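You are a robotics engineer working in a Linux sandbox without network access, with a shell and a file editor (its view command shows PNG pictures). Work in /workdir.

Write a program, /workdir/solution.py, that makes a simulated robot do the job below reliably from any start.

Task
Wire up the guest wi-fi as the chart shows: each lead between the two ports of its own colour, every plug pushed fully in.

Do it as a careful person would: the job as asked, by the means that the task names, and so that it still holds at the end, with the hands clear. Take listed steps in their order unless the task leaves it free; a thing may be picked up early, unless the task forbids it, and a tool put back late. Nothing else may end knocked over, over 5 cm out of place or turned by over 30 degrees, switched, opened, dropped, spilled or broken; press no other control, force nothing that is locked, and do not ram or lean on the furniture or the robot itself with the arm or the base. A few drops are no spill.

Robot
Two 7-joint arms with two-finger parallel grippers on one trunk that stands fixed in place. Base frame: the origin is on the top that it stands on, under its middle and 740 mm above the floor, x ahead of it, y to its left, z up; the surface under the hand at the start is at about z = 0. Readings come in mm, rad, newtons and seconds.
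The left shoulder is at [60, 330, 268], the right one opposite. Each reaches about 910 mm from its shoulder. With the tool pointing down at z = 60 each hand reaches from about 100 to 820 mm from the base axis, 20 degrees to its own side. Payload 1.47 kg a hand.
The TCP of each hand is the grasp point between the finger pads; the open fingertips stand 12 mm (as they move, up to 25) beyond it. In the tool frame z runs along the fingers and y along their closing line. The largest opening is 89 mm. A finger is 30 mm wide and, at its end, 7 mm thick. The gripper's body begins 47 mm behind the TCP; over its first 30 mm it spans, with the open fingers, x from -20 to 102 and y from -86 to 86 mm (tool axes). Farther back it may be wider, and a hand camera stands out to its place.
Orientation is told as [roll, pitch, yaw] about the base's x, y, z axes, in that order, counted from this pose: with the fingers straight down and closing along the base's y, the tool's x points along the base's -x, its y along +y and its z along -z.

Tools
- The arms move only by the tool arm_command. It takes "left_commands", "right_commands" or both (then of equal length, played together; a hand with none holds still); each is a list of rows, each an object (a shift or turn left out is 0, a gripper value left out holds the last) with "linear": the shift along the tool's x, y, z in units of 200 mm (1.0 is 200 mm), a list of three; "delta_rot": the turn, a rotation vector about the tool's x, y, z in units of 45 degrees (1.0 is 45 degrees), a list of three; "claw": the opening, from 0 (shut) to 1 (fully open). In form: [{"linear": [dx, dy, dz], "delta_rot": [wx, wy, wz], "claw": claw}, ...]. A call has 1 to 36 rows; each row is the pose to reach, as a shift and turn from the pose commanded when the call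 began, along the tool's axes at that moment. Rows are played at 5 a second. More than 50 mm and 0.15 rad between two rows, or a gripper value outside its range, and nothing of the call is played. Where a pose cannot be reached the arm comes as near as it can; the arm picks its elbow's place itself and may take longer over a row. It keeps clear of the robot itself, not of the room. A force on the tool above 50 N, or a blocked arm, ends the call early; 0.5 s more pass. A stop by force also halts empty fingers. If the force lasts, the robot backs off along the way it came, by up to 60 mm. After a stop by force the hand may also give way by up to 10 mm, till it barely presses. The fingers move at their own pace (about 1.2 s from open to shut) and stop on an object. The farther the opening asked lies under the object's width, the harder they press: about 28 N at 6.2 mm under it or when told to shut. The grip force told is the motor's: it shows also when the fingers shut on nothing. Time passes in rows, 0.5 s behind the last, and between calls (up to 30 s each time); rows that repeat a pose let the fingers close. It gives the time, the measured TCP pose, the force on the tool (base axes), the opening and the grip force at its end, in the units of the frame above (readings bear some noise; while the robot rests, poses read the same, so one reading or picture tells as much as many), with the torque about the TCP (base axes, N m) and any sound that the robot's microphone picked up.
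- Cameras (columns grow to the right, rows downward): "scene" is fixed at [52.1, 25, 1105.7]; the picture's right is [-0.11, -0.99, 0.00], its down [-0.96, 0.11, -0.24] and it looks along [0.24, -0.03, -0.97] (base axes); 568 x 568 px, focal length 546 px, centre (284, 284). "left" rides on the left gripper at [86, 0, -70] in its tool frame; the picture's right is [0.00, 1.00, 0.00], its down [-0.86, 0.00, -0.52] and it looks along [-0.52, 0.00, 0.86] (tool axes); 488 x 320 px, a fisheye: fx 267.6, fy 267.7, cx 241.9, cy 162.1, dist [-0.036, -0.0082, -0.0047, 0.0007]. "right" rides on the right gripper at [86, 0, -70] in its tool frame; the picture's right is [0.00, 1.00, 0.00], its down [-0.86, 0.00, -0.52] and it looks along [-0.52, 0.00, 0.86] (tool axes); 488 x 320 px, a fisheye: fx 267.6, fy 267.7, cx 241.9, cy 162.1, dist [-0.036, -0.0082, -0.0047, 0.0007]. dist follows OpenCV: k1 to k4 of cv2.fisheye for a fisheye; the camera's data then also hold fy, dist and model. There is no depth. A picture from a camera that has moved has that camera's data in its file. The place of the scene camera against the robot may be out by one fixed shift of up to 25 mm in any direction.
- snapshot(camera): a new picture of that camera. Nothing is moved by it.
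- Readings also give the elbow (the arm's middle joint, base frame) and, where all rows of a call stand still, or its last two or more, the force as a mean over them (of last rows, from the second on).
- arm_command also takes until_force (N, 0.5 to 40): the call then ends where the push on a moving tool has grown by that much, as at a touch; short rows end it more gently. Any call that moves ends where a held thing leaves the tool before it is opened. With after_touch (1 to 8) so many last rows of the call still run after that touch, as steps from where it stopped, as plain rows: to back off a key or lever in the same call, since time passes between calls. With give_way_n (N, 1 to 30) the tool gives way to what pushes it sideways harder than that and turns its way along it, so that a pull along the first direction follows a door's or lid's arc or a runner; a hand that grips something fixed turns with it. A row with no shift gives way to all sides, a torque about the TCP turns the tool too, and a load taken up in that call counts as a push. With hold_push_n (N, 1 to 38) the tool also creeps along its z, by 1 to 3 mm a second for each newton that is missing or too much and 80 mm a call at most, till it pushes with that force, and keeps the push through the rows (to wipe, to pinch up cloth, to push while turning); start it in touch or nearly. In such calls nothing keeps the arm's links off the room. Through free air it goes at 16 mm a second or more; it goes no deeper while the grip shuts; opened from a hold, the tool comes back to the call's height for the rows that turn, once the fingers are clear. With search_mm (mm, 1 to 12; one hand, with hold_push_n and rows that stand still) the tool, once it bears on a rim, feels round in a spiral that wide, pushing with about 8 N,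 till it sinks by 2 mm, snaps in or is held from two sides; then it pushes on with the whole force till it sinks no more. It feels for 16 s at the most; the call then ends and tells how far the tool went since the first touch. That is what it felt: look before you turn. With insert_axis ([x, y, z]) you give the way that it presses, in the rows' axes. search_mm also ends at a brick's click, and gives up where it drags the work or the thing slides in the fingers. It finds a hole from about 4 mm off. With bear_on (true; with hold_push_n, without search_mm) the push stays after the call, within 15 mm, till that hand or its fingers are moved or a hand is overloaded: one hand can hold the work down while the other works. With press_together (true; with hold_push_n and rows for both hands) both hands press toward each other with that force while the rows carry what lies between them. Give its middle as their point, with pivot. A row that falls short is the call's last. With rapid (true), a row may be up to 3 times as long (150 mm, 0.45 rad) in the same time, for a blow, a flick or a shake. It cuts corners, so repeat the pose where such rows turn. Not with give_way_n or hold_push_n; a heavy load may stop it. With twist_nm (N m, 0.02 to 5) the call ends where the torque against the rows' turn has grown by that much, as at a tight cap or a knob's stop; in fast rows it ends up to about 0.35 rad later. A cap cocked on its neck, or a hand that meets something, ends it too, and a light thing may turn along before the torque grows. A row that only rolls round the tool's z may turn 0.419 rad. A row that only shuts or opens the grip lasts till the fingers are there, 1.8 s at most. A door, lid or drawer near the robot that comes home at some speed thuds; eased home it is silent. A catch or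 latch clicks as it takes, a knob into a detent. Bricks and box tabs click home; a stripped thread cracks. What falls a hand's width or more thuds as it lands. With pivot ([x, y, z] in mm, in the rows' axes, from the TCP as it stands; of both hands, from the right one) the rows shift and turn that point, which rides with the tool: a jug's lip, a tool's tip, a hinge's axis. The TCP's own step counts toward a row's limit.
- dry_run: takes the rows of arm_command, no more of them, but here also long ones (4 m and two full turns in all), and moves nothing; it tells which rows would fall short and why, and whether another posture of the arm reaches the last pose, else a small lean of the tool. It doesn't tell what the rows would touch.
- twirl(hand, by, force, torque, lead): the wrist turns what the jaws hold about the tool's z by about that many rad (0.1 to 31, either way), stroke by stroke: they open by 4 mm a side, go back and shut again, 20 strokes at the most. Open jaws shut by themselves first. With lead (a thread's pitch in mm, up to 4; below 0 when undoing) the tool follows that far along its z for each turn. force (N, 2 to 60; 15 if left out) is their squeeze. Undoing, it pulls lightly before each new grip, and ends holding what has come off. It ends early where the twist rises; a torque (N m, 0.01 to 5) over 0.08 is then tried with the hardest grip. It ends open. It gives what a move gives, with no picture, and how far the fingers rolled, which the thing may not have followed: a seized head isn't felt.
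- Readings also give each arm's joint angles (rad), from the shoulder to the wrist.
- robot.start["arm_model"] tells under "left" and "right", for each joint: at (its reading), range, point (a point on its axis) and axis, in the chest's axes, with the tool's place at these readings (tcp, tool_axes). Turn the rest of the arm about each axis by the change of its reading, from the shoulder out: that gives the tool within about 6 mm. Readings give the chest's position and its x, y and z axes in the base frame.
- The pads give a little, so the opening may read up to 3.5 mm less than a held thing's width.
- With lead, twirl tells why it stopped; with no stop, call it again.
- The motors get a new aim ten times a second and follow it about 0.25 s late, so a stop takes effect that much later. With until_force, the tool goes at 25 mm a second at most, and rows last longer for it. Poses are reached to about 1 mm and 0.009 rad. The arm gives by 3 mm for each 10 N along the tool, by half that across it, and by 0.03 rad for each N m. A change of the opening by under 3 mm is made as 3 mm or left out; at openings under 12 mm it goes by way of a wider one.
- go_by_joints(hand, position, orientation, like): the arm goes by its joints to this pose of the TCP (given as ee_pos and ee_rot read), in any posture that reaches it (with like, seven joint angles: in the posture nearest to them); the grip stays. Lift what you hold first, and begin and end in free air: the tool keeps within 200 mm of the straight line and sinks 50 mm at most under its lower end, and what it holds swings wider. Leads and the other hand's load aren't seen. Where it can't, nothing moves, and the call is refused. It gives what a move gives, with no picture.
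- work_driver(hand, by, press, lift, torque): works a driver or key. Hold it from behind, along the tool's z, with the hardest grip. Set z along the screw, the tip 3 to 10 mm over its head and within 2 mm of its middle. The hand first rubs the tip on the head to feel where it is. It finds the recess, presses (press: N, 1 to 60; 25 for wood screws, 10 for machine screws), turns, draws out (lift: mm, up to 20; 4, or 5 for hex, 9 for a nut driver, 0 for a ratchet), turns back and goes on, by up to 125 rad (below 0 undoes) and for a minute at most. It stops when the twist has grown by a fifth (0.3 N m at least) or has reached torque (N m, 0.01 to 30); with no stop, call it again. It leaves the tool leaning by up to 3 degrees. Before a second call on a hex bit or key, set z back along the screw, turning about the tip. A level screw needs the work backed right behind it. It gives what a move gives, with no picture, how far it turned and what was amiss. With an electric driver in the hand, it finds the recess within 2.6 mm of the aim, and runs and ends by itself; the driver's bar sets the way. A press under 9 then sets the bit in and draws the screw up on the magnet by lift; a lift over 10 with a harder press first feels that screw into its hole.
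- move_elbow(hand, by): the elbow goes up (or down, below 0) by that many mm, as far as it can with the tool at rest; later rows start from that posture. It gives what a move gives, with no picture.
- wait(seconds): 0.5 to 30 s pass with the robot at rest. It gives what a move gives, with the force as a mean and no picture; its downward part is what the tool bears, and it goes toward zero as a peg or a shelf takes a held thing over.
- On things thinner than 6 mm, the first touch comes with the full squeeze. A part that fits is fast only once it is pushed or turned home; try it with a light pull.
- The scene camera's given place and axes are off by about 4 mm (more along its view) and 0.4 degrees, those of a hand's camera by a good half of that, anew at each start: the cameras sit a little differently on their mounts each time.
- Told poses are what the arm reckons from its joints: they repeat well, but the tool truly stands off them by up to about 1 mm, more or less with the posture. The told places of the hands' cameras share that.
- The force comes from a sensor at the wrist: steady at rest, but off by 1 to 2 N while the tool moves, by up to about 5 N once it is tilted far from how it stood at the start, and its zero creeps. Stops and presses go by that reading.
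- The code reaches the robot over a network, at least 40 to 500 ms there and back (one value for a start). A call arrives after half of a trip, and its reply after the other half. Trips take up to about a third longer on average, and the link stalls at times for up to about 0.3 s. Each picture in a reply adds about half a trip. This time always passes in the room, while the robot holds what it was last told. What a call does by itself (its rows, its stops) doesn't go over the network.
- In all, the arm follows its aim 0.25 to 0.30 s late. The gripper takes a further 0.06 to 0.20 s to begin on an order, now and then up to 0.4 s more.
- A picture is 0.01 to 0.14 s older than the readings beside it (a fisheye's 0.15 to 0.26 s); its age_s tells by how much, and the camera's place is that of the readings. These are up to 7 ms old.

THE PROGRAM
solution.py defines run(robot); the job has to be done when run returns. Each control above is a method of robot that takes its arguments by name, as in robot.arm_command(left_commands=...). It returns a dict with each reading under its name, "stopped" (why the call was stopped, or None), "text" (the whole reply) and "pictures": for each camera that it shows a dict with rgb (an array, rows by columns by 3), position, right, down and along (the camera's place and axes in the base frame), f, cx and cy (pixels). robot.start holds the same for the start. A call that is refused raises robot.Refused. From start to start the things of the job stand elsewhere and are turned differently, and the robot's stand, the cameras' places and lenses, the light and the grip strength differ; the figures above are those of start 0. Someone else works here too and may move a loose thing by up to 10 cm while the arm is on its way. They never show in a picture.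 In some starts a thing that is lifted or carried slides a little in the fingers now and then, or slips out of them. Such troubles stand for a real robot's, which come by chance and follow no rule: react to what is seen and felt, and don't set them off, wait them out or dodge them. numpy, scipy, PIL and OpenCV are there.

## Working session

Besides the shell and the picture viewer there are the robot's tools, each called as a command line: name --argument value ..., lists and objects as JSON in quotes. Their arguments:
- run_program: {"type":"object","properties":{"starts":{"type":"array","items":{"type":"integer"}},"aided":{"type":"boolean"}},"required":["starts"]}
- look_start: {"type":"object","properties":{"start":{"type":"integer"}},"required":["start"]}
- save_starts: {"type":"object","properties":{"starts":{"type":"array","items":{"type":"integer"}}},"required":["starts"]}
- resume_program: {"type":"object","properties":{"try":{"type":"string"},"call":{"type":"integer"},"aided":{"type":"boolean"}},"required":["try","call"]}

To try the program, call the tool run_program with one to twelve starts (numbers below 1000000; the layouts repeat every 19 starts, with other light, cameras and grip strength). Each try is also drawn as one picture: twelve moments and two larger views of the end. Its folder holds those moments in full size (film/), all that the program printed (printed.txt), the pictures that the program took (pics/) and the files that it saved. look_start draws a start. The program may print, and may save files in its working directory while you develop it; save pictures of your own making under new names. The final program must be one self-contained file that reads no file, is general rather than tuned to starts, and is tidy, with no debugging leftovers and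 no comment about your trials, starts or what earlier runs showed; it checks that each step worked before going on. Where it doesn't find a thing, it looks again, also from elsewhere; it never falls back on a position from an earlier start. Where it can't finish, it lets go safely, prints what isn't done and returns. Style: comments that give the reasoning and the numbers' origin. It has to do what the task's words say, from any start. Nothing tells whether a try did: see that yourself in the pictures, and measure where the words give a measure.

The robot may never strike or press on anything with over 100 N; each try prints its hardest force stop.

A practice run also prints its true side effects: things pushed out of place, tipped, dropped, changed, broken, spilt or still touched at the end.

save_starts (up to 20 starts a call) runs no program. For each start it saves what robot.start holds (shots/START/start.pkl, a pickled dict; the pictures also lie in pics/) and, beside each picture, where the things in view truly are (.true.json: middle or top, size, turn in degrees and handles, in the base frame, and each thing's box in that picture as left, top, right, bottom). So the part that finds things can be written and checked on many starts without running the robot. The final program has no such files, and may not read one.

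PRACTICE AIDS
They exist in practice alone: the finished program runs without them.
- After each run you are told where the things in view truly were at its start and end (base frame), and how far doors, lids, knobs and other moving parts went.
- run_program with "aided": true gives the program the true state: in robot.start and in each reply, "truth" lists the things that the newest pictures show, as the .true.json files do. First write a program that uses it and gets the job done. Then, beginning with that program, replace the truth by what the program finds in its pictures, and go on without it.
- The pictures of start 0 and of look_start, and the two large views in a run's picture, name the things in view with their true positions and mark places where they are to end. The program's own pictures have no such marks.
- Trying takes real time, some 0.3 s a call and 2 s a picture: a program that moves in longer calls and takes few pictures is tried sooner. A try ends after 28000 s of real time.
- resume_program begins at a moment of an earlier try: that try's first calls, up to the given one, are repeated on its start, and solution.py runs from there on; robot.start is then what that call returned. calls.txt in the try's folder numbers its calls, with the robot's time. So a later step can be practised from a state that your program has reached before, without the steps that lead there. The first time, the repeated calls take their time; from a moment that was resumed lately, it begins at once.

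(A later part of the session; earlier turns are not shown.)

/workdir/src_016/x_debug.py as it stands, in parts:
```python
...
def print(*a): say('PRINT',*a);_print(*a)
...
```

View /workdir/runs/019_start57011/film.png

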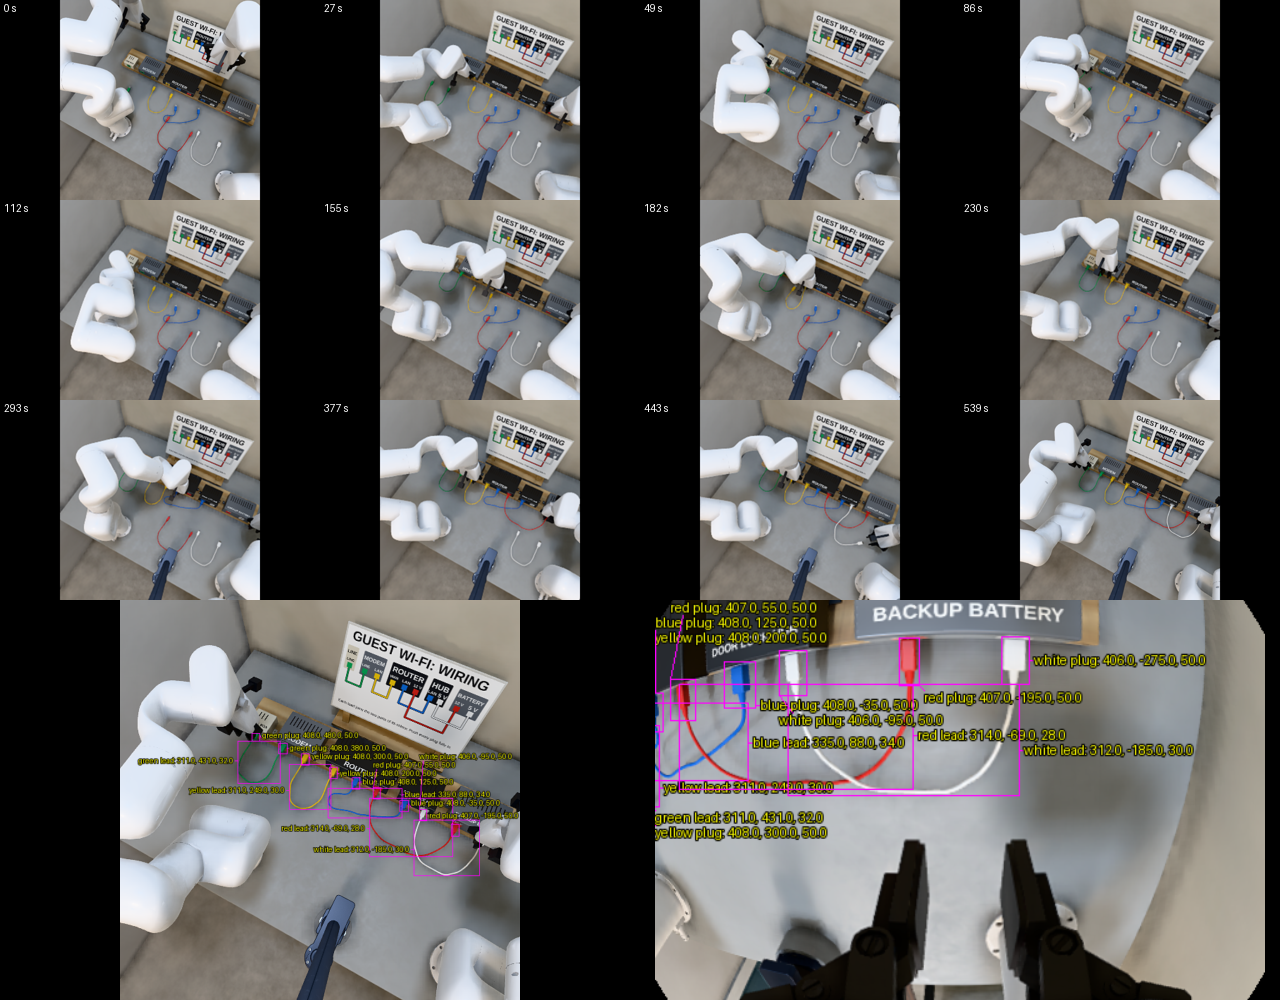

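run_program --starts '[57012,57013,57014,57015,57016,57017,57018]' --aided false

```text
start 57012: the program ran to its end; ended at 572 s after 311 calls; force stops 0; side effects: none; picture: runs/020_start57012/film.png
truly, at the start (base frame, mm): green lead middle [241.0, 461.0, 3.0]; green plug middle [355.0, 444.0, 7.0], turned -130.0 degrees; green plug middle [278.0, 352.0, 7.0], turned -130.0 degrees; yellow lead middle [255.0, 127.0, 3.0]; yellow plug middle [367.0, 154.0, 7.0], turned -108.0 degrees; yellow plug middle [330.0, 40.0, 7.0], turned -108.0 degrees; blue lead middle [254.0, -73.0, 3.0]; blue plug middle [362.0, -9.0, 7.0], turned -93.0 degrees; blue plug middle [354.0, -148.0, 7.0], turned -93.0 degrees; red lead middle [163.0, -91.0, 3.0]; red plug middle [284.0, -31.0, 6.0], turned -100.0 degrees; red plug middle [257.0, -190.0, 6.0], turned -101.0 degrees; white lead middle [202.0, -390.0, 3.0]; white plug middle [260.0, -285.0, 5.0], turned -61.0 degrees; white plug middle [322.0, -398.0, 5.0], turned -61.0 degrees
truly, at the end (base frame, mm): green lead middle [312.0, 332.0, 30.0]; green plug middle [408.0, 380.0, 50.0], turned -91.0 degrees; green plug middle [408.0, 280.0, 50.0], turned -90.0 degrees; yellow lead middle [311.0, 150.0, 31.0]; yellow plug middle [408.0, 200.0, 50.0], turned -90.0 degrees; yellow plug middle [408.0, 100.0, 50.0], turned -89.0 degrees; blue lead middle [309.0, -55.0, 27.0]; blue plug middle [408.0, 25.0, 50.0], turned -89.0 degrees; blue plug middle [408.0, -135.0, 50.0], turned -90.0 degrees; red lead middle [313.0, -170.0, 31.0]; red plug middle [406.0, -45.0, 51.0], turned -90.0 degrees; red plug middle [407.0, -295.0, 50.0], turned -90.0 degrees; white lead middle [312.0, -284.0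, 31.0]; white plug middle [406.0, -195.0, 50.0], turned -90.0 degrees; white plug middle [406.0, -375.0, 50.0], turned -90.0 degrees
All five leads are plugged in.

start 57013: the program ran to its end; ended at 706 s after 328 calls; force stops 0; side effects: none; picture: runs/020_start57013/film.png
truly, at the start (base frame, mm): green lead middle [171.0, 208.0, 4.0]; green plug middle [251.0, 291.0, 7.0], turned -75.0 degrees; green plug middle [281.0, 176.0, 8.0], turned -74.0 degrees; yellow lead middle [255.0, 134.0, 3.0]; yellow plug middle [367.0, 162.0, 7.0], turned -108.0 degrees; yellow plug middle [331.0, 48.0, 7.0], turned -107.0 degrees; blue lead middle [205.0, -60.0, 3.0]; blue plug middle [322.0, -16.0, 7.0], turned -103.0 degrees; blue plug middle [290.0, -152.0, 7.0], turned -103.0 degrees; red lead middle [241.0, -139.0, 4.0]; red plug middle [364.0, -83.0, 6.0], turned -102.0 degrees; red plug middle [330.0, -240.0, 6.0], turned -102.0 degrees; white lead middle [200.0, -557.0, 3.0]; white plug middle [238.0, -443.0, 5.0], turned -51.0 degrees; white plug middle [320.0, -544.0, 5.0], turned -51.0 degrees
truly, at the end (base frame, mm): green lead middle [311.0, 230.0, 32.0]; green plug middle [408.0, 280.0, 50.0], turned -90.0 degrees; green plug middle [408.0, 180.0, 50.0], turned -89.0 degrees; yellow lead middle [311.0, 50.0, 31.0]; yellow plug middle [408.0, 100.0, 50.0], turned -90.0 degrees; yellow plug middle [408.0, 0.0, 50.0], turned -89.0 degrees; blue lead middle [310.0, -155.0, 26.0]; blue plug middle [408.0, -75.0, 50.0], turned -90.0 degrees; blue plug middle [408.0, -235.0, 50.0], turned -90.0 degrees; red lead middle [314.0, -269.0, 30.0]; red plug middle [407.0, -145.0, 50.0], turned -90.0 degrees; red plug middle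 [407.0, -395.0, 50.0], turned -91.0 degrees; white lead middle [313.0, -383.0, 30.0]; white plug middle [406.0, -295.0, 50.0], turned -89.0 degrees; white plug middle [406.0, -475.0, 50.0], turned -91.0 degrees
All five leads are plugged in.

start 57014: the program ran to its end; ended at 656 s after 302 calls; force stops 0; side effects: none; picture: runs/020_start57014/film.png
truly, at the start (base frame, mm): green lead middle [217.0, 314.0, 3.0]; green plug middle [272.0, 415.0, 7.0], turned -59.0 degrees; green plug middle [333.0, 312.0, 7.0], turned -59.0 degrees; yellow lead middle [143.0, 74.0, 4.0]; yellow plug middle [227.0, 153.0, 7.0], turned -78.0 degrees; yellow plug middle [253.0, 36.0, 7.0], turned -78.0 degrees; blue lead middle [235.0, 55.0, 3.0]; blue plug middle [359.0, 71.0, 7.0], turned -117.0 degrees; blue plug middle [296.0, -54.0, 7.0], turned -117.0 degrees; red lead middle [185.0, -44.0, 3.0]; red plug middle [319.0, -4.0, 6.0], turned -112.0 degrees; red plug middle [259.0, -152.0, 6.0], turned -112.0 degrees; white lead middle [249.0, -235.0, 3.0]; white plug middle [368.0, -223.0, 5.0], turned -117.0 degrees; white plug middle [309.0, -339.0, 5.0], turned -117.0 degrees
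truly, at the end (base frame, mm): green lead middle [311.0, 330.0, 31.0]; green plug middle [408.0, 380.0, 50.0], turned -90.0 degrees; green plug middle [408.0, 280.0, 50.0], turned -89.0 degrees; yellow lead middle [311.0, 150.0, 32.0]; yellow plug middle [408.0, 200.0, 50.0], turned -90.0 degrees; yellow plug middle [408.0, 100.0, 50.0], turned -90.0 degrees; blue lead middle [309.0, -54.0, 29.0]; blue plug middle [408.0, 25.0, 50.0], turned -90.0 degrees; blue plug middle [408.0, -135.0, 50.0], turned -90.0 degrees; red lead middle [313.0, -173.0, 29.0]; red plug middle [407.0, -45.0, 50.0], turned -90.0 degrees; red plug middle [407.0, -295.0, 50.0], turned -91.0 degrees; white lead middle [313.0, -284.0, 28.0]; white plug middle [406.0, -195.0, 50.0], turned -90.0 degrees; white plug middle [406.0, -375.0, 50.0], turned -91.0 degrees
All five leads are plugged in.

start 57015: the program ran to its end; ended at 577 s after 297 calls; force stops 0; side effects: none; picture: runs/020_start57015/film.png
truly, at the start (base frame, mm): green lead middle [263.0, 319.0, 3.0]; green plug middle [339.0, 405.0, 7.0], turned -73.0 degrees; green plug middle [374.0, 290.0, 7.0], turned -73.0 degrees; yellow lead middle [204.0, 161.0, 3.0]; yellow plug middle [284.0, 244.0, 7.0], turned -75.0 degrees; yellow plug middle [315.0, 128.0, 7.0], turned -75.0 degrees; blue lead middle [249.0, -116.0, 3.0]; blue plug middle [323.0, -15.0, 7.0], turned -70.0 degrees; blue plug middle [371.0, -147.0, 7.0], turned -71.0 degrees; red lead middle [264.0, -153.0, 4.0]; red plug middle [376.0, -82.0, 6.0], turned -93.0 degrees; red plug middle [369.0, -242.0, 6.0], turned -97.0 degrees; white lead middle [211.0, -357.0, 3.0]; white plug middle [308.0, -285.0, 5.0], turned -86.0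 degrees; white plug middle [317.0, -415.0, 5.0], turned -86.0 degrees
truly, at the end (base frame, mm): green lead middle [311.0, 330.0, 30.0]; green plug middle [408.0, 380.0, 50.0], turned -90.0 degrees; green plug middle [408.0, 280.0, 50.0], turned -90.0 degrees; yellow lead middle [311.0, 150.0, 31.0]; yellow plug middle [408.0, 200.0, 50.0], turned -90.0 degrees; yellow plug middle [408.0, 100.0, 50.0], turned -89.0 degrees; blue lead middle [310.0, -55.0, 25.0]; blue plug middle [408.0, 25.0, 50.0], turned -90.0 degrees; blue plug middle [408.0, -135.0, 50.0], turned -91.0 degrees; red lead middle [314.0, -169.0, 28.0]; red plug middle [407.0, -45.0, 50.0], turned -90.0 degrees; red plug middle [407.0, -295.0, 50.0], turned -90.0 degrees; white lead middle [312.0, -285.0, 30.0]; white plug middle [406.0, -195.0, 50.0], turned -89.0 degrees; white plug middle [406.0, -375.0, 50.0], turned -91.0 degrees
All five leads are plugged in.

start 57016: the program ran to its end; ended at 705 s after 377 calls; force stops 0; side effects: none; picture: runs/020_start57016/film.png
truly, at the start (base frame, mm): green lead middle [216.0, 348.0, 3.0]; green plug middle [282.0, 442.0, 7.0], turned -66.0 degrees; green plug middle [330.0, 332.0, 7.0], turned -66.0 degrees; yellow lead middle [264.0, 219.0, 9.0]; yellow plug middle [362.0, 277.0, 7.0], turned -92.0 degrees; yellow plug middle [358.0, 157.0, 7.0], turned -92.0 degrees; blue lead middle [216.0, 57.0, 3.0]; blue plug middle [298.0, 153.0, 7.0], turned -75.0 degrees; blue plug middle [334.0, 18.0, 7.0], turned -75.0 degrees; red lead middle [165.0, -136.0, 3.0]; red plug middle [291.0, -88.0, 6.0], turned -106.0 degrees; red plug middle [248.0, -242.0, 6.0], turned -106.0 degrees; white lead middle [260.0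, -316.0, 2.0]; white plug middle [310.0, -196.0, 5.0], turned -64.0 degrees; white plug middle [368.0, -313.0, 5.0], turned -64.0 degrees
truly, at the end (base frame, mm): green lead middle [311.0, 330.0, 31.0]; green plug middle [408.0, 380.0, 50.0], turned -90.0 degrees; green plug middle [408.0, 280.0, 50.0], turned -90.0 degrees; yellow lead middle [313.0, 146.0, 40.0]; yellow plug middle [408.0, 200.0, 50.0], turned -90.0 degrees; yellow plug middle [408.0, 100.0, 50.0], turned -89.0 degrees; blue lead middle [309.0, -55.0, 28.0]; blue plug middle [408.0, 25.0, 50.0], turned -89.0 degrees; blue plug middle [408.0, -135.0, 50.0], turned -91.0 degrees; red lead middle [314.0, -169.0, 30.0]; red plug middle [407.0, -45.0, 50.0], turned -89.0 degrees; red plug middle [406.0, -295.0, 51.0], turned -90.0 degrees; white lead middle [315.0, -300.0, 29.0]; white plug middle [406.0, -195.0, 50.0], turned -90.0 degrees; white plug middle [406.0, -375.0, 50.0], turned -90.0 degrees
red plug: it would not go into the red barrel port at y = -295
All five leads are plugged in.

start 57017: the program ran to its end; ended at 830 s after 384 calls; force stops 0; side effects: none; picture: runs/020_start57017/film.png
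truly, at the start (base frame, mm): green lead middle [245.0, 166.0, 3.0]; green plug middle [356.0, 194.0, 7.0], turned -107.0 degrees; green plug middle [322.0, 80.0, 7.0], turned -107.0 degrees; yellow lead middle [154.0, -59.0, 3.0]; yellow plug middle [211.0, 41.0, 7.0], turned -61.0 degrees; yellow plug middle [269.0, -65.0, 7.0], turned -61.0 degrees; blue lead middle [242.0, -8.0, 3.0]; blue plug middle [365.0, 11.0, 7.0], turned -115.0 degrees; blue plug middle [305.0, -116.0, 7.0], turned -115.0 degrees; red lead middle [252.0, -288.0, 3.0]; red plug middle [350.0, -195.0, 6.0], turned -83.0 degrees; red plug middle [370.0, -354.0, 6.0], turned -83.0 degrees; white lead middle [129.0, -493.0, 3.0]; white plug middle [175.0, -382.0, 5.0], turned -55.0 degrees; white plug middle [250.0, -488.0, 5.0], turned -55.0 degrees
truly, at the end (base frame, mm): green lead middle [311.0, 230.0, 32.0]; green plug middle [408.0, 280.0, 50.0], turned -90.0 degrees; green plug middle [408.0, 180.0, 50.0], turned -89.0 degrees; yellow lead middle [311.0, 49.0, 31.0]; yellow plug middle [408.0, 100.0, 50.0], turned -89.0 degrees; yellow plug middle [408.0, 0.0, 50.0], turned -89.0 degrees; blue lead middle [310.0, -152.0, 28.0]; blue plug middle [408.0, -75.0, 50.0], turned -90.0 degrees; blue plug middle [408.0, -235.0, 50.0], turned -91.0 degrees; red lead middle [315.0, -270.0, 25.0]; red plug middle [407.0, -145.0, 50.0], turned -89.0 degrees; red plug middle [407.0, -395.0, 50.0], turned -90.0 degrees; white lead middle [313.0, -386.0, 28.0]; white plug middle [406.0, -295.0, 50.0], turned -90.0 degrees; white plug middle [406.0, -475.0, 50.0], turned -90.0 degrees
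All five leads are plugged in.

start 57018: the program ran to its end; ended at 678 s after 309 calls; force stops 0; side effects: none; picture: runs/020_start57018/film.png
truly, at the start (base frame, mm): green lead middle [226.0, 341.0, 3.0]; green plug middle [287.0, 439.0, 7.0], turned -64.0 degrees; green plug middle [341.0, 332.0, 7.0], turned -63.0 degrees; yellow lead middle [202.0, 248.0, 4.0]; yellow plug middle [315.0, 275.0, 7.0], turned -107.0 degrees; yellow plug middle [275.0, 156.0, 7.0], turned -114.0 degrees; blue lead middle [225.0, 8.0, 3.0]; blue plug middle [319.0, 92.0, 7.0], turned -83.0 degrees; blue plug middle [337.0, -47.0, 7.0], turned -83.0 degrees; red lead middle [205.0, -223.0, 3.0]; red plug middle [283.0, -113.0, 6.0], turned -72.0 degrees; red plug middle [333.0, -265.0, 6.0], turned -72.0 degrees; white lead middle [267.0, -404.0, 3.0]; white plug middle [359.0, -326.0, 5.0], turned -83.0 degrees; white plug middle [376.0, -455.0, 5.0], turned -83.0 degrees
truly, at the end (base frame, mm): green lead middle [311.0, 330.0, 31.0]; green plug middle [408.0, 380.0, 50.0], turned -90.0 degrees; green plug middle [408.0, 280.0, 50.0], turned -89.0 degrees; yellow lead middle [311.0, 150.0, 32.0]; yellow plug middle [408.0, 200.0, 50.0], turned -90.0 degrees; yellow plug middle [408.0, 100.0, 50.0], turned -89.0 degrees; blue lead middle [309.0, -54.0, 28.0]; blue plug middle [408.0, 25.0, 50.0], turned -90.0 degrees; blue plug middle [408.0, -135.0, 50.0], turned -91.0 degrees; red lead middle [314.0, -169.0, 28.0]; red plug middle [407.0, -45.0, 50.0], turned -90.0 degrees; red plug middle [407.0, -295.0, 50.0], turned -90.0 degrees; white lead middle [321.0, -253.0, 29.0]; white plug middle [404.0, -192.0, 49.0], turned -105.0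 degrees; white plug middle [406.0, -374.0, 50.0], turned -94.0 degrees
All five leads are plugged in.
```

View /workdir/runs/020_start57018/film.png

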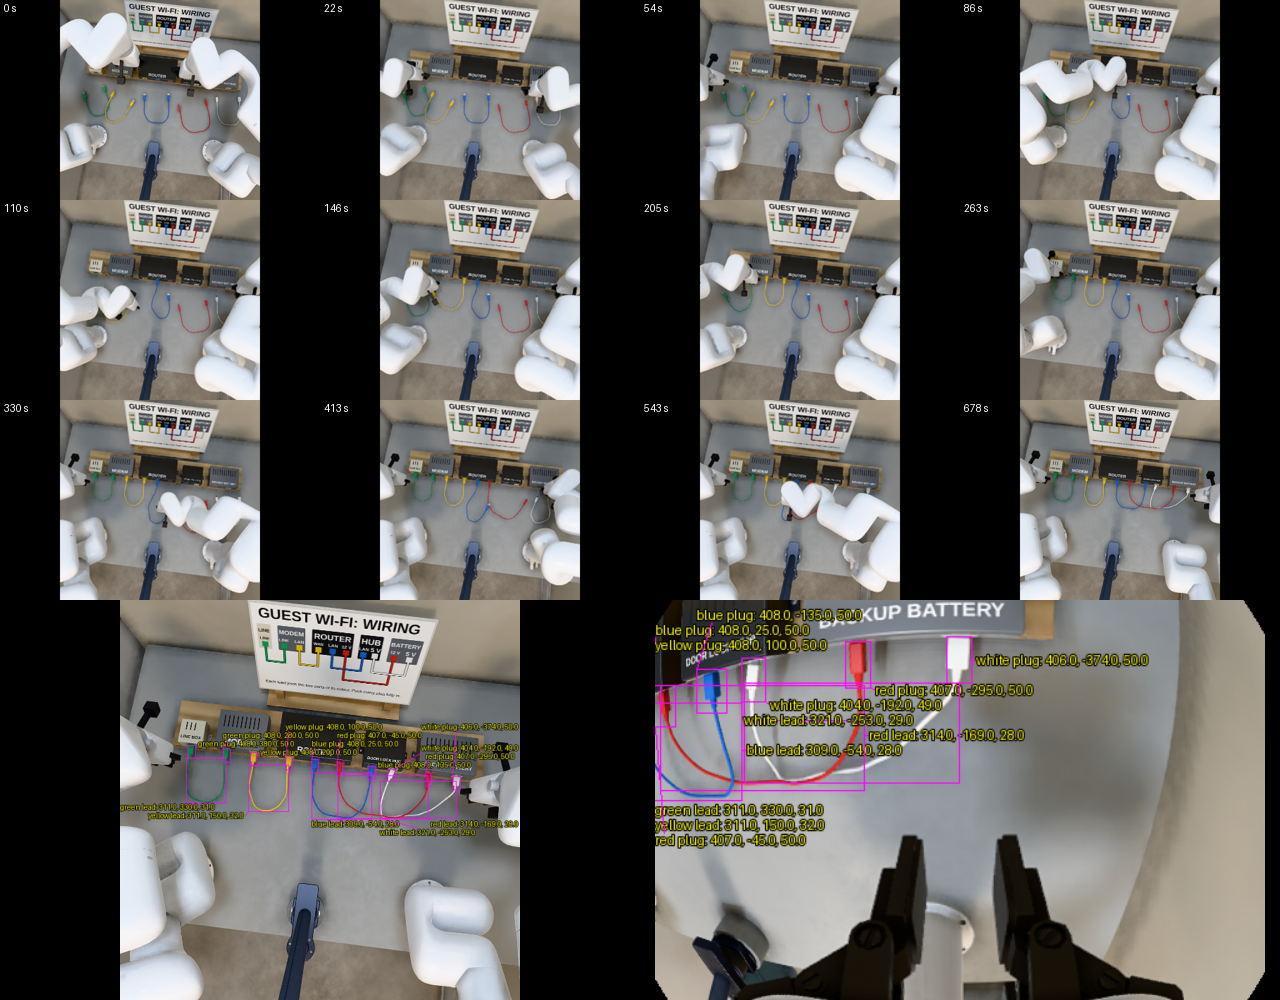

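```bash
cd /workdir; ls runs/020_start57018 runs/020_start57018/pics | head -120; cat runs/020_start57018/printed.txt; tail -150 runs/020_start57018/calls.txt | cut -c1-220
```

```text
runs/020_start57018:
calls.txt
film
film.png
pics
printed.txt
solution.py

runs/020_start57018/pics:
000_left.json
000_left.png
000_right.json
000_right.png
000_scene.json
000_scene.png
003_right.json
003_right.png
007_left.json
007_left.png
012_left.json
012_left.png
014_left.json
014_left.png
019_left.json
019_left.png
022_left.json
022_left.png
024_left.json
024_left.png
026_right.json
026_right.png
029_right.json
029_right.png
031_right.json
031_right.png
036_right.json
036_right.png
038_right.json
038_right.png
042_left.json
042_left.png
047_right.json
047_right.png
050_left.json
050_left.png
073_left.json
073_left.png
076_left.json
076_left.png
098_left.json
098_left.png
101_left.json
101_left.png
124_left.json
124_left.png
127_left.json
127_left.png
147_left.json
147_left.png
151_left.json
151_left.png
170_left.json
170_left.png
174_right.json
174_right.png
184_right.json
184_right.png
187_right.json
187_right.png
197_right.json
197_right.png
199_right.json
199_right.png
219_right.json
219_right.png
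223_right.json
223_right.png
244_right.json
244_right.png
247_right.json
247_right.png
249_right.json
249_right.png
271_right.json
271_right.png
274_right.json
274_right.png
284_right.json
284_right.png
286_right.json
286_right.png
296_right.json
296_right.png
299_right.json
299_right.png
318_right.json
318_right.png
320_right.json
320_right.png
338_right.json
338_right.png
343_left.json
343_left.png
345_left.json
345_left.png
347_left.json
347_left.png
349_right.json
349_right.png
351_right.json
351_right.png
353_right.json
353_right.png
All five leads are plugged in.
160 331.0 s arm_command
161 335.9 s arm_command
162 337.7 s arm_command
163 338.0 s snapshot
164 341.0 s arm_command
165 341.2 s snapshot
166 343.1 s arm_command
167 346.7 s arm_command
168 348.3 s arm_command
169 358.4 s arm_command
170 360.2 s arm_command
171 361.6 s arm_command
172 363.0 s arm_command
173 364.4 s arm_command
174 365.9 s arm_command
175 367.2 s arm_command
176 368.7 s arm_command
177 370.1 s arm_command
178 371.5 s arm_command
179 372.9 s arm_command
180 374.3 s arm_command
181 377.5 s arm_command
182 379.3 s arm_command
183 379.6 s snapshot
184 390.9 s go_by_joints
185 392.3 s arm_command
186 392.6 s snapshot
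187 394.5 s arm_command
188 395.6 s go_by_joints
189 397.1 s arm_command
190 400.7 s arm_command
191 402.3 s arm_command
192 410.9 s arm_command
193 412.7 s arm_command
194 414.1 s arm_command
195 415.5 s arm_command
196 416.9 s arm_command
197 418.3 s arm_command
198 419.7 s arm_command
199 421.1 s arm_command
200 422.5 s arm_command
201 423.9 s arm_command
202 425.3 s arm_command
203 426.8 s arm_command
204 429.9 s arm_command
205 431.5 s arm_command
206 431.8 s snapshot
207 438.2 s arm_command
208 438.5 s snapshot
209 444.9 s arm_command
210 445.1 s snapshot
211 446.9 s arm_command
212 450.5 s arm_command
213 452.1 s arm_command
214 462.6 s arm_command
215 464.4 s arm_command
216 465.8 s arm_command
217 467.2 s arm_command
218 478.7 s arm_command
219 480.1 s arm_command
220 481.5 s arm_command
221 482.9 s arm_command
222 484.3 s arm_command
223 485.7 s arm_command
224 487.1 s arm_command
225 488.5 s arm_command
226 489.9 s arm_command
227 491.3 s arm_command
228 494.5 s arm_command
229 496.1 s arm_command
230 496.3 s snapshot
231 498.8 s go_by_joints
232 500.2 s arm_command
233 500.4 s snapshot
234 502.3 s arm_command
235 505.9 s arm_command
236 507.5 s arm_command
237 515.1 s arm_command
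238 518.5 s arm_command
239 519.9 s arm_command
240 524.3 s arm_command
241 525.9 s arm_command
242 526.1 s snapshot
243 528.9 s arm_command
244 529.1 s snapshot
245 530.9 s arm_command
246 534.5 s arm_command
247 536.1 s arm_command
248 543.5 s arm_command
249 547.1 s arm_command
250 548.5 s arm_command
251 553.2 s arm_command
252 555.1 s arm_command
253 555.3 s snapshot
254 561.2 s go_by_joints
255 562.6 s arm_command
256 562.9 s snapshot
257 564.6 s arm_command
258 568.2 s arm_command
259 569.8 s arm_command
260 584.1 s arm_command
261 585.9 s arm_command
262 587.3 s arm_command
263 588.7 s arm_command
264 590.1 s arm_command
265 591.5 s arm_command
266 592.9 s arm_command
267 594.3 s arm_command
268 595.7 s arm_command
269 597.1 s arm_command
270 598.5 s arm_command
271 599.9 s arm_command
272 603.1 s arm_command
273 605.0 s arm_command
274 605.2 s snapshot
275 610.5 s arm_command
276 610.8 s snapshot
277 612.4 s arm_command
278 616.0 s arm_command
279 617.6 s arm_command
280 627.8 s arm_command
281 629.6 s arm_command
282 631.0 s arm_command
283 632.4 s arm_command
284 633.8 s arm_command
285 635.2 s arm_command
286 636.6 s arm_command
287 638.0 s arm_command
288 639.5 s arm_command
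289 640.9 s arm_command
290 642.3 s arm_command
291 645.5 s arm_command
292 647.1 s arm_command
293 647.4 s snapshot
294 649.1 s go_by_joints
295 650.3 s arm_command
296 653.4 s arm_command
297 653.6 s snapshot
298 655.8 s arm_command
299 656.1 s snapshot
300 658.1 s arm_command
301 658.4 s snapshot
302 660.9 s arm_command
303 661.2 s snapshot
304 667.4 s arm_command
305 667.6 s snapshot
306 669.6 s arm_command
307 669.9 s snapshot
308 674.1 s arm_command
309 678.1 s arm_command
```

```bash
cd /workdir; python3 - <<'E'
from PIL import Image, ImageDraw
import glob
fs=sorted(glob.glob('runs/020_start57018/pics/*_right.png'))
fs=[f for f in fs if int(f.split('/')[-1][:3])>=244]
print(fs)
W=4
im=Image.new('RGB',(488*W,320*((len(fs)+W-1)//W)))
for i,f in enumerate(fs):
    p=Image.open(f).convert('RGB'); ImageDraw.Draw(p).text((200,300),f.split('/')[-1],fill=(255,255,0))
    im.paste(p,(488*(i%W),320*(i//W)))
im.save('m57018.png')
E
cat src/x_debug.py; cat dev.py; cat nt.sh
```

```text
['runs/020_start57018/pics/244_right.png', 'runs/020_start57018/pics/247_right.png', 'runs/020_start57018/pics/249_right.png', 'runs/020_start57018/pics/271_right.png', 'runs/020_start57018/pics/274_right.png', 'runs/020_start57018/pics/284_right.png', 'runs/020_start57018/pics/286_right.png', 'runs/020_start57018/pics/296_right.png', 'runs/020_start57018/pics/299_right.png', 'runs/020_start57018/pics/318_right.png', 'runs/020_start57018/pics/320_right.png', 'runs/020_start57018/pics/338_right.png', 'runs/020_start57018/pics/349_right.png', 'runs/020_start57018/pics/351_right.png', 'runs/020_start57018/pics/353_right.png']

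import pickle,time
class Spy:
    def __init__(s,r): s.r=r;s.start=r.start;s.Refused=r.Refused;s.log=[('start',{},r.start)];s.t=0;s.notes=[]
    def __getattr__(s,n):
        def f(**k):
            if 'search_mm' in k: say('  FEEL')
            o=getattr(s.r,n)(**k);s.log.append((n,k,o));s.t=o.get('time_s',s.t)
            extra=[l for l in o['text'].split('\n') if not l.startswith(('left','right','chest','time','stops so','hardest'))]
            if n!='snapshot' and extra: say('    #',extra)
            return o
        return f
def say(*a):
    SPY.notes.append('%d %.0f '%(len(SPY.log)-1,SPY.t)+' '.join(str(x) for x in a));open('notes.txt','a').write(SPY.notes[-1]+'\n')
def trace(cls,name,before=None,after=None):
    f=getattr(cls,name)
    def g(self,*a,**k):
        if before: before(self,*a,**k)
        t=time.process_time();r=f(self,*a,**k)
        if after: after(self,r,time.process_time()-t,*a,**k)
        return r
    setattr(cls,name,g)
def _ch(j,m,t,*a):
    if not m: return say('choose: none %.1fs'%t)
    g=m.grasp;p=g.plug
    say('choose %.1fs'%t,m.arm.name,p.colour,p.kind,p.point[:2].round(),'yaw %.0f sc %.2f'%(np.degrees(p.yaw),p.score),g.style,'open %.1f'%g.opening,'gc %.1f cost %.1f plan %.1f'%(g.cost,m.cost,m.plan[0]),'IN %.0f'%m.port.point[1] if m.plugs_in else ('SLIDE' if g.covered else 'MOVE')+str(m.path[-2][0][:2].round()),'fresh' if j.hovers_over(m.arm,g) else '')
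trace(Job,'choose',after=_ch)
trace(Job,'survey_ports',after=lambda j,r,t:say('ports',[(p.colour[0],*p.point.round(1).tolist()) for p in j.ports],[a.wall for a in j.arms]))
trace(Job,'search_table',after=lambda j,r,t:say('search',[(p.colour[0],*p.point[:2].round().tolist(),round(float(p.score),2)) for p in j.plugs]))
def _pi(j,arm,g,port,way): j._h=port.point-g.back*j.ahead+(g.height-g.plug.size.height/2)*UP;j._n=0
trace(Job,'plug_in',before=_pi)
def _st(tag):
    def f(j,*a,**k):
        arm=[x for x in a if isinstance(x,Arm)][0]
        say('  ',tag,a[-1] if tag=='press' else '',(arm.pose[0]-j._h).round(1),'F',arm.force.round(1),'rot',(turn_between(attitude(j.yaw+np.pi*(arm.pose[1][0,0]>0)),arm.pose[1])*1000).round(),'w',arm.width)
    return f
trace(Job,'press',before=_st('press'));trace(Job,'relax',after=lambda j,r,t,*a:_st('relaxed')(j,*a))
def _tr(j,arm,g):
    if g.plug.view is None: return
    T=[o.get('truth') for n,k,o in SPY.log if n=='snapshot'][-1] or []
    T=[t for t in T if t['name']==g.plug.colour+' plug']
    if not T: return
    t=min(T,key=lambda t:np.linalg.norm(np.array(t['centre'][:2])-g.plug.middle[:2]));yaw=np.radians(t['yaw']+90)
    p=np.array([*t['centre'][:2],0.])+heading(yaw)*{'network':5.5,'barrel':7,'usb-a':7,'usb-c':7.5}[g.plug.kind];d=g.plug.point-p
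    say('  ERR',arm.name,g.plug.kind,g.flip,'along %.1f side %.1f yaw %.1f z %s tilt %s'%(d@heading(yaw),d@heading(yaw+np.pi/2),np.degrees(wrap(g.plug.yaw-yaw)),t['centre'][2],t.get('tilt')),t['size'])
trace(Job,'pick',before=_tr,after=lambda j,r,t,arm,g:say('  picked w',arm.width,'dz %.1f'%(g.height-g.pose[0][2])))
trace(Job,'give_way',before=lambda j,arm:say('  GIVEWAY',arm.pose[0].round(),arm.force))
def _pa(j,arm,port,gap): j._h=port.point-21*j.ahead+(DEEP+reach(15)-SIZES[port.kind].height/2)*UP;say('  AGAIN',port,gap)
trace(Job,'press_again',before=_pa)
_seat=seating
def seating(v,p,y):
    r=_seat(v,p,y);say('  seat',p,'%.2f %.1f'%r,v.tool[1][0,0]>0);return r
_print=print
def print(*a): say('PRINT',*a);_print(*a)
_run=globals().get('run') or (lambda robot:Job(robot).work())
def run(robot):
    global SPY
    np.set_printoptions(precision=2,suppress=True,linewidth=150)
    SPY=Spy(robot)
    try: _run(SPY)
    finally:
        pickle.dump(SPY.log,open('log.pkl','wb'));open('notes.txt','w').write('\n'.join(SPY.notes)+'\n')
"""build solution.py: python3 dev.py main_part [debug]"""
import sys,glob
def source(parts): return ''.join(open(p).read() for p in parts)
LIB=['src/00_head.py','src/10_arm.py','src/20_see.py','src/30_ports.py']
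def lib():
    import types
    m=types.ModuleType('sol');exec(compile(source([p for p in sorted(glob.glob('/workdir/src/[0-9]*.py'))]),'sol','exec'),m.__dict__);return m
if __name__=='__main__':
    open('solution.py','w').write(source(sorted(glob.glob('src/[0-9]*.py'))+sys.argv[1:]))
#!/bin/bash
# nt.sh run [from] [to]: compact notes
grep -v "press \|relaxed\|heard: snap'\]\|ERR\| seat \| level \| ports \|picked w" runs/$1/notes.txt | awk -v a=${2:-0} -v b=${3:-99999} '$1>=a && $1<=b {$2="";print}' | sed 's/network/n/;s/barrel/b/;s/choose [0-9.]*s //;s/False/F/;s/True/T/;s/\.0,/,/g;s/  */ /g;s/\[ /[/g;s/\. / /g;s/\.\]/]/g;s/open \([0-9]*\)\.[0-9] /o\1 /;s/left /L /;s/right /R /;s/stopped in row//;s/the force on the tool changed.*/touch/;s/, /,/g' | cut -c1-${W:-150}
```

View /workdir/m57018.png

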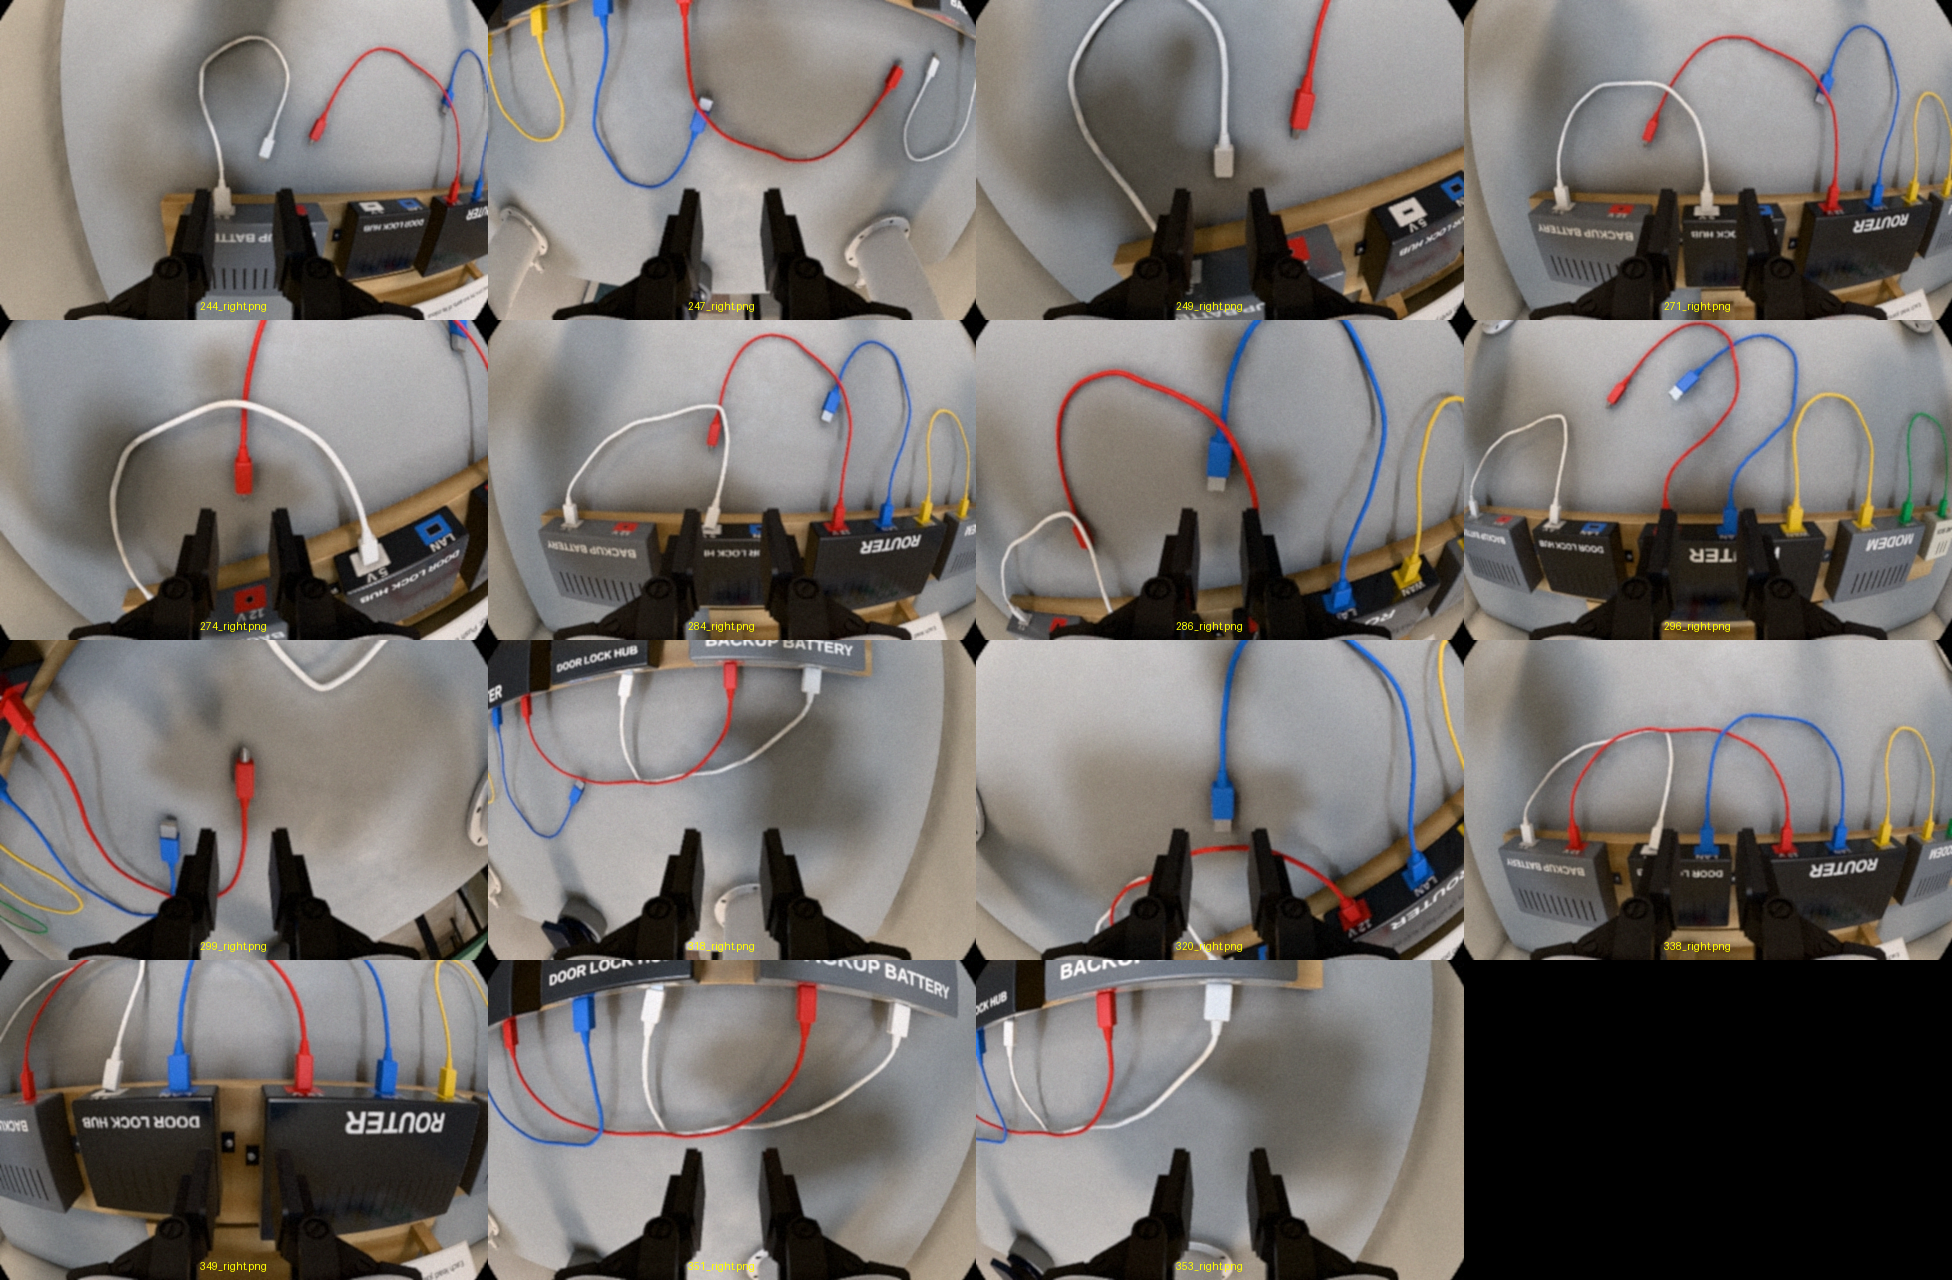

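```bash
cd /workdir; cp -r src src_020; cp solution.py solution_020.py; python3 dev.py src/x_debug.py; cat sn.py; cat t_z.py | head -60; ls
```

```text
# sn.py run out cols scale k1 k2 ...: montage of snapshots at/after these call numbers, and truth of loose plugs
import pickle,sys,numpy as np,cv2
L=pickle.load(open(f'runs/{sys.argv[1]}/log.pkl','rb'));cols=int(sys.argv[3]);sc=float(sys.argv[4]);T=[]
for k in map(int,sys.argv[5:]):
    while L[k][0]!='snapshot':k+=1
    im=list(L[k][2]['pictures'].values())[0]['rgb']
    if im.ndim==1: im=cv2.imdecode(im,1)
    im=cv2.resize(im[...,::-1],None,fx=sc,fy=sc,interpolation=cv2.INTER_CUBIC)
    cv2.putText(im,str(k),(30,25),0,.7,(255,0,255),2);T.append(im)
    print(k,[(t['name'][0],*map(int,t['centre']),int((t['yaw']+270)%360-180),t.get('tilt')) for t in L[k][2].get('truth') or [] if 'plug' in t['name'] and not(t['centre'][0]>400 and t['centre'][2]>45)])
while len(T)%cols:T.append(T[0]*0)
cv2.imwrite('view/'+sys.argv[2]+'.png',np.vstack([np.hstack(T[i:i+cols]) for i in range(0,len(T),cols)]))
# dead-zone map: one loose plug, which move is chosen
from t_m import *
import sys,time
f=[f for f in C if 'start'+sys.argv[1]+'/' in f][0];j,V,L=load(f);side=int(sys.argv[2]);colour=sys.argv[3]
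print([(p.colour[0],int(p.point[1])) for p in j.ports],[round(a.wall) for a in j.arms])
j.views=[V[0]];j.surroundings=lambda p:[np.zeros((0,2))]*3
for a in j.arms: a.read([o for n,kw,o in L[:V[0].k+1] if n!='snapshot'][-1]);a.aim=a.pose
for p in j.ports: p.filled=True
port=[p for p in j.ports if p.colour==colour][0];port.filled=False
j.hangs_over=lambda a,b:False
yaws=[-120,-90,-60,-30,0,30,60,90,120,180]
for x in eval(sys.argv[4]):
    row=[]
    for y in eval(sys.argv[5]):
        s=''
        for yaw in yaws:
            p=S.Plug(colour,port.kind,np.array([x,side*y,0.])+12*S.heading(np.radians(yaw)),np.radians(yaw),.9,V[0]);j.plugs=[p]
            if not j.on_table(p.middle): s+=' ';continue
            m=j.choose();s+='.' if not m else 'I' if m.plugs_in else 'k' if m.grasp.skew else 'm'
        row.append(s)
    print(x,' | '.join(row),flush=True)
base.py
cal.pkl
dev.py
e1.py
e2.py
e3.py
e4.py
e5.py
e6.py
e7.py
ed.py
g.py
iktest.py
kin.py
m57018.png
miss.pkl
mont.py
nt.sh
pics
pp.py
res.sh
rp.py
runs
shots
sn.py
solution.py
solution_020.py
src
src_010
src_011
src_013
src_014
src_016
src_020
start0
t_a2.py
t_a3.py
t_a4.py
t_a5.py
t_arm.py
t_c.py
t_c2.py
t_col.py
t_d.py
t_e.py
t_f.py
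t_f2.py
t_h.py
t_i.py
t_lay.py
t_lv.py
t_m.py
t_n.py
t_o.py
t_p.py
t_q.py
t_r.py
t_s.py
t_see.py
t_u.py
t_v.py
t_z.py
t_z2.py
view
z1.txt
z2.txt
```

run_program --starts '[57018]' --aided true

```text
start 57018: the program ran to its end; ended at 920 s after 457 calls; force stops 0; side effects: none; picture: runs/021_start57018/film.png
truly, at the start (base frame, mm): green lead middle [226.0, 341.0, 3.0]; green plug middle [287.0, 439.0, 7.0], turned -64.0 degrees; green plug middle [341.0, 332.0, 7.0], turned -63.0 degrees; yellow lead middle [202.0, 248.0, 4.0]; yellow plug middle [315.0, 275.0, 7.0], turned -107.0 degrees; yellow plug middle [275.0, 156.0, 7.0], turned -114.0 degrees; blue lead middle [225.0, 8.0, 3.0]; blue plug middle [319.0, 92.0, 7.0], turned -83.0 degrees; blue plug middle [337.0, -47.0, 7.0], turned -83.0 degrees; red lead middle [205.0, -223.0, 3.0]; red plug middle [283.0, -113.0, 6.0], turned -72.0 degrees; red plug middle [333.0, -265.0, 6.0], turned -72.0 degrees; white lead middle [267.0, -404.0, 3.0]; white plug middle [359.0, -326.0, 5.0], turned -83.0 degrees; white plug middle [376.0, -455.0, 5.0], turned -83.0 degrees
truly, at the end (base frame, mm): green lead middle [311.0, 330.0, 30.0]; green plug middle [408.0, 380.0, 50.0], turned -90.0 degrees; green plug middle [408.0, 280.0, 50.0], turned -90.0 degrees; yellow lead middle [311.0, 150.0, 30.0]; yellow plug middle [408.0, 200.0, 50.0], turned -90.0 degrees; yellow plug middle [408.0, 100.0, 50.0], turned -90.0 degrees; blue lead middle [309.0, -55.0, 26.0]; blue plug middle [408.0, 25.0, 50.0], turned -90.0 degrees; blue plug middle [408.0, -135.0, 50.0], turned -91.0 degrees; red lead middle [316.0, -170.0, 22.0]; red plug middle [406.0, -45.0, 49.0], turned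 -90.0 degrees; red plug middle [406.0, -295.0, 50.0], turned -90.0 degrees; white lead middle [316.0, -264.0, 29.0]; white plug middle [403.0, -195.0, 48.0], turned -90.0 degrees; white plug middle [406.0, -375.0, 50.0], turned -90.0 degrees
All five leads are plugged in.
```

```bash
cd /workdir; ./nt.sh 021_start57018 150 | head -90; grep " seat " runs/021_start57018/notes.txt
```

```text
153 R blue n [321 -165] yaw -27 sc 0.98 (21,1.3,0,0,F) o28 gc 0.0 cost 7.3 plan 0.0 MOVE[259 -40]
155 R blue n [322 -166] yaw -27 sc 0.97 (21,1.3,0,0,F) o28 gc 0.0 cost 5.8 plan 0.0 MOVE[259 -41] fresh
164 R red b [291 -110] yaw 18 sc 0.97 (21,1.3,0,0,F) o25 gc 0.0 cost 2.9 plan 0.0 IN -45
166 R red b [291 -111] yaw 18 sc 0.91 (21,1.3,0,0,F) o25 gc 0.0 cost 1.6 plan 0.0 IN -45 fresh
184 R white usb-c [384 -457] yaw 2 sc 0.91 (21,1.3,0,0,F) o26 gc 0.0 cost 7.4 plan 3.5 MOVE[301 -407]
187 R white usb-a [384 -455] yaw 6 sc 0.99 (21,1.3,0,0,F) o30 gc 0.0 cost 11.0 plan 1.1 IN -375 fresh
207 R white usb-c [365 -328] yaw -18 sc 0.98 (21,1.3,0,0,F) o26 gc 0.0 cost 2.3 plan 3.6 IN -195
210 R white usb-c [365 -328] yaw -18 sc 0.99 (21,1.3,0,0,F) o26 gc 0.0 cost -0.2 plan 0.0 IN -195 fresh
227 R red b [343 -267] yaw -23 sc 0.96 (21,1.3,0,0,F) o25 gc 0.0 cost 3.1 plan 6.2 IN -295
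230 R red b [344 -268] yaw -24 sc 0.88 (21,1.3,0,0,F) o25 gc 0.0 cost 4.1 plan 0.0 MOVE[301 -170] fresh
235 # [" 2 (R hand): touch
239 R red b [327 -205] yaw -18 sc 0.93 (21,1.3,0,0,F) o25 gc 1.5 cost 4.7 plan 5.8 IN -295
242 R red b [327 -205] yaw -18 sc 0.88 (21,1.3,0,0,F) o25 gc 1.5 cost 3.3 plan 5.5 IN -295 fresh
248 # ['heard: pop']
259 R blue n [284 -49] yaw -17 sc 0.91 (21,1.3,0,0,F) o28 gc 0.0 cost 2.5 plan 1.4 IN -135
262 R blue n [285 -51] yaw -20 sc 1.00 (21,1.3,0,0,F) o28 gc 0.0 cost 0.4 plan 0.0 IN -135 fresh
283 AGAIN blue n port at y = 24 0.0
298 AGAIN yellow n port at y = 99 0.0
317 AGAIN yellow n port at y = 199 0.0
332 AGAIN green n port at y = 279 0.0
353 AGAIN green n port at y = 379 0.0
372 AGAIN red b port at y = -45 0.0
387 AGAIN blue n port at y = -135 0.0
404 AGAIN white usb-c port at y = -195 0.0
421 AGAIN red b port at y = -295 0.0
440 AGAIN white usb-a port at y = -375 1.0
457 PRINT All five leads are plugged in.
283 607   seat blue network port at y = 24 0.72 -4.0 True
298 639   seat yellow network port at y = 99 0.83 -4.0 True
317 670   seat yellow network port at y = 199 0.62 -3.5 False
332 695   seat green network port at y = 279 0.80 -2.5 False
353 729   seat green network port at y = 379 0.90 -2.5 True
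372 763   seat red barrel port at y = -45 0.62 -2.5 False
387 788   seat blue network port at y = -135 0.75 -3.0 False
404 819   seat white usb-c port at y = -195 0.32 -0.5 True
421 851   seat red barrel port at y = -295 0.85 -1.5 True
440 885   seat white usb-a port at y = -375 0.75 1.0 False
```

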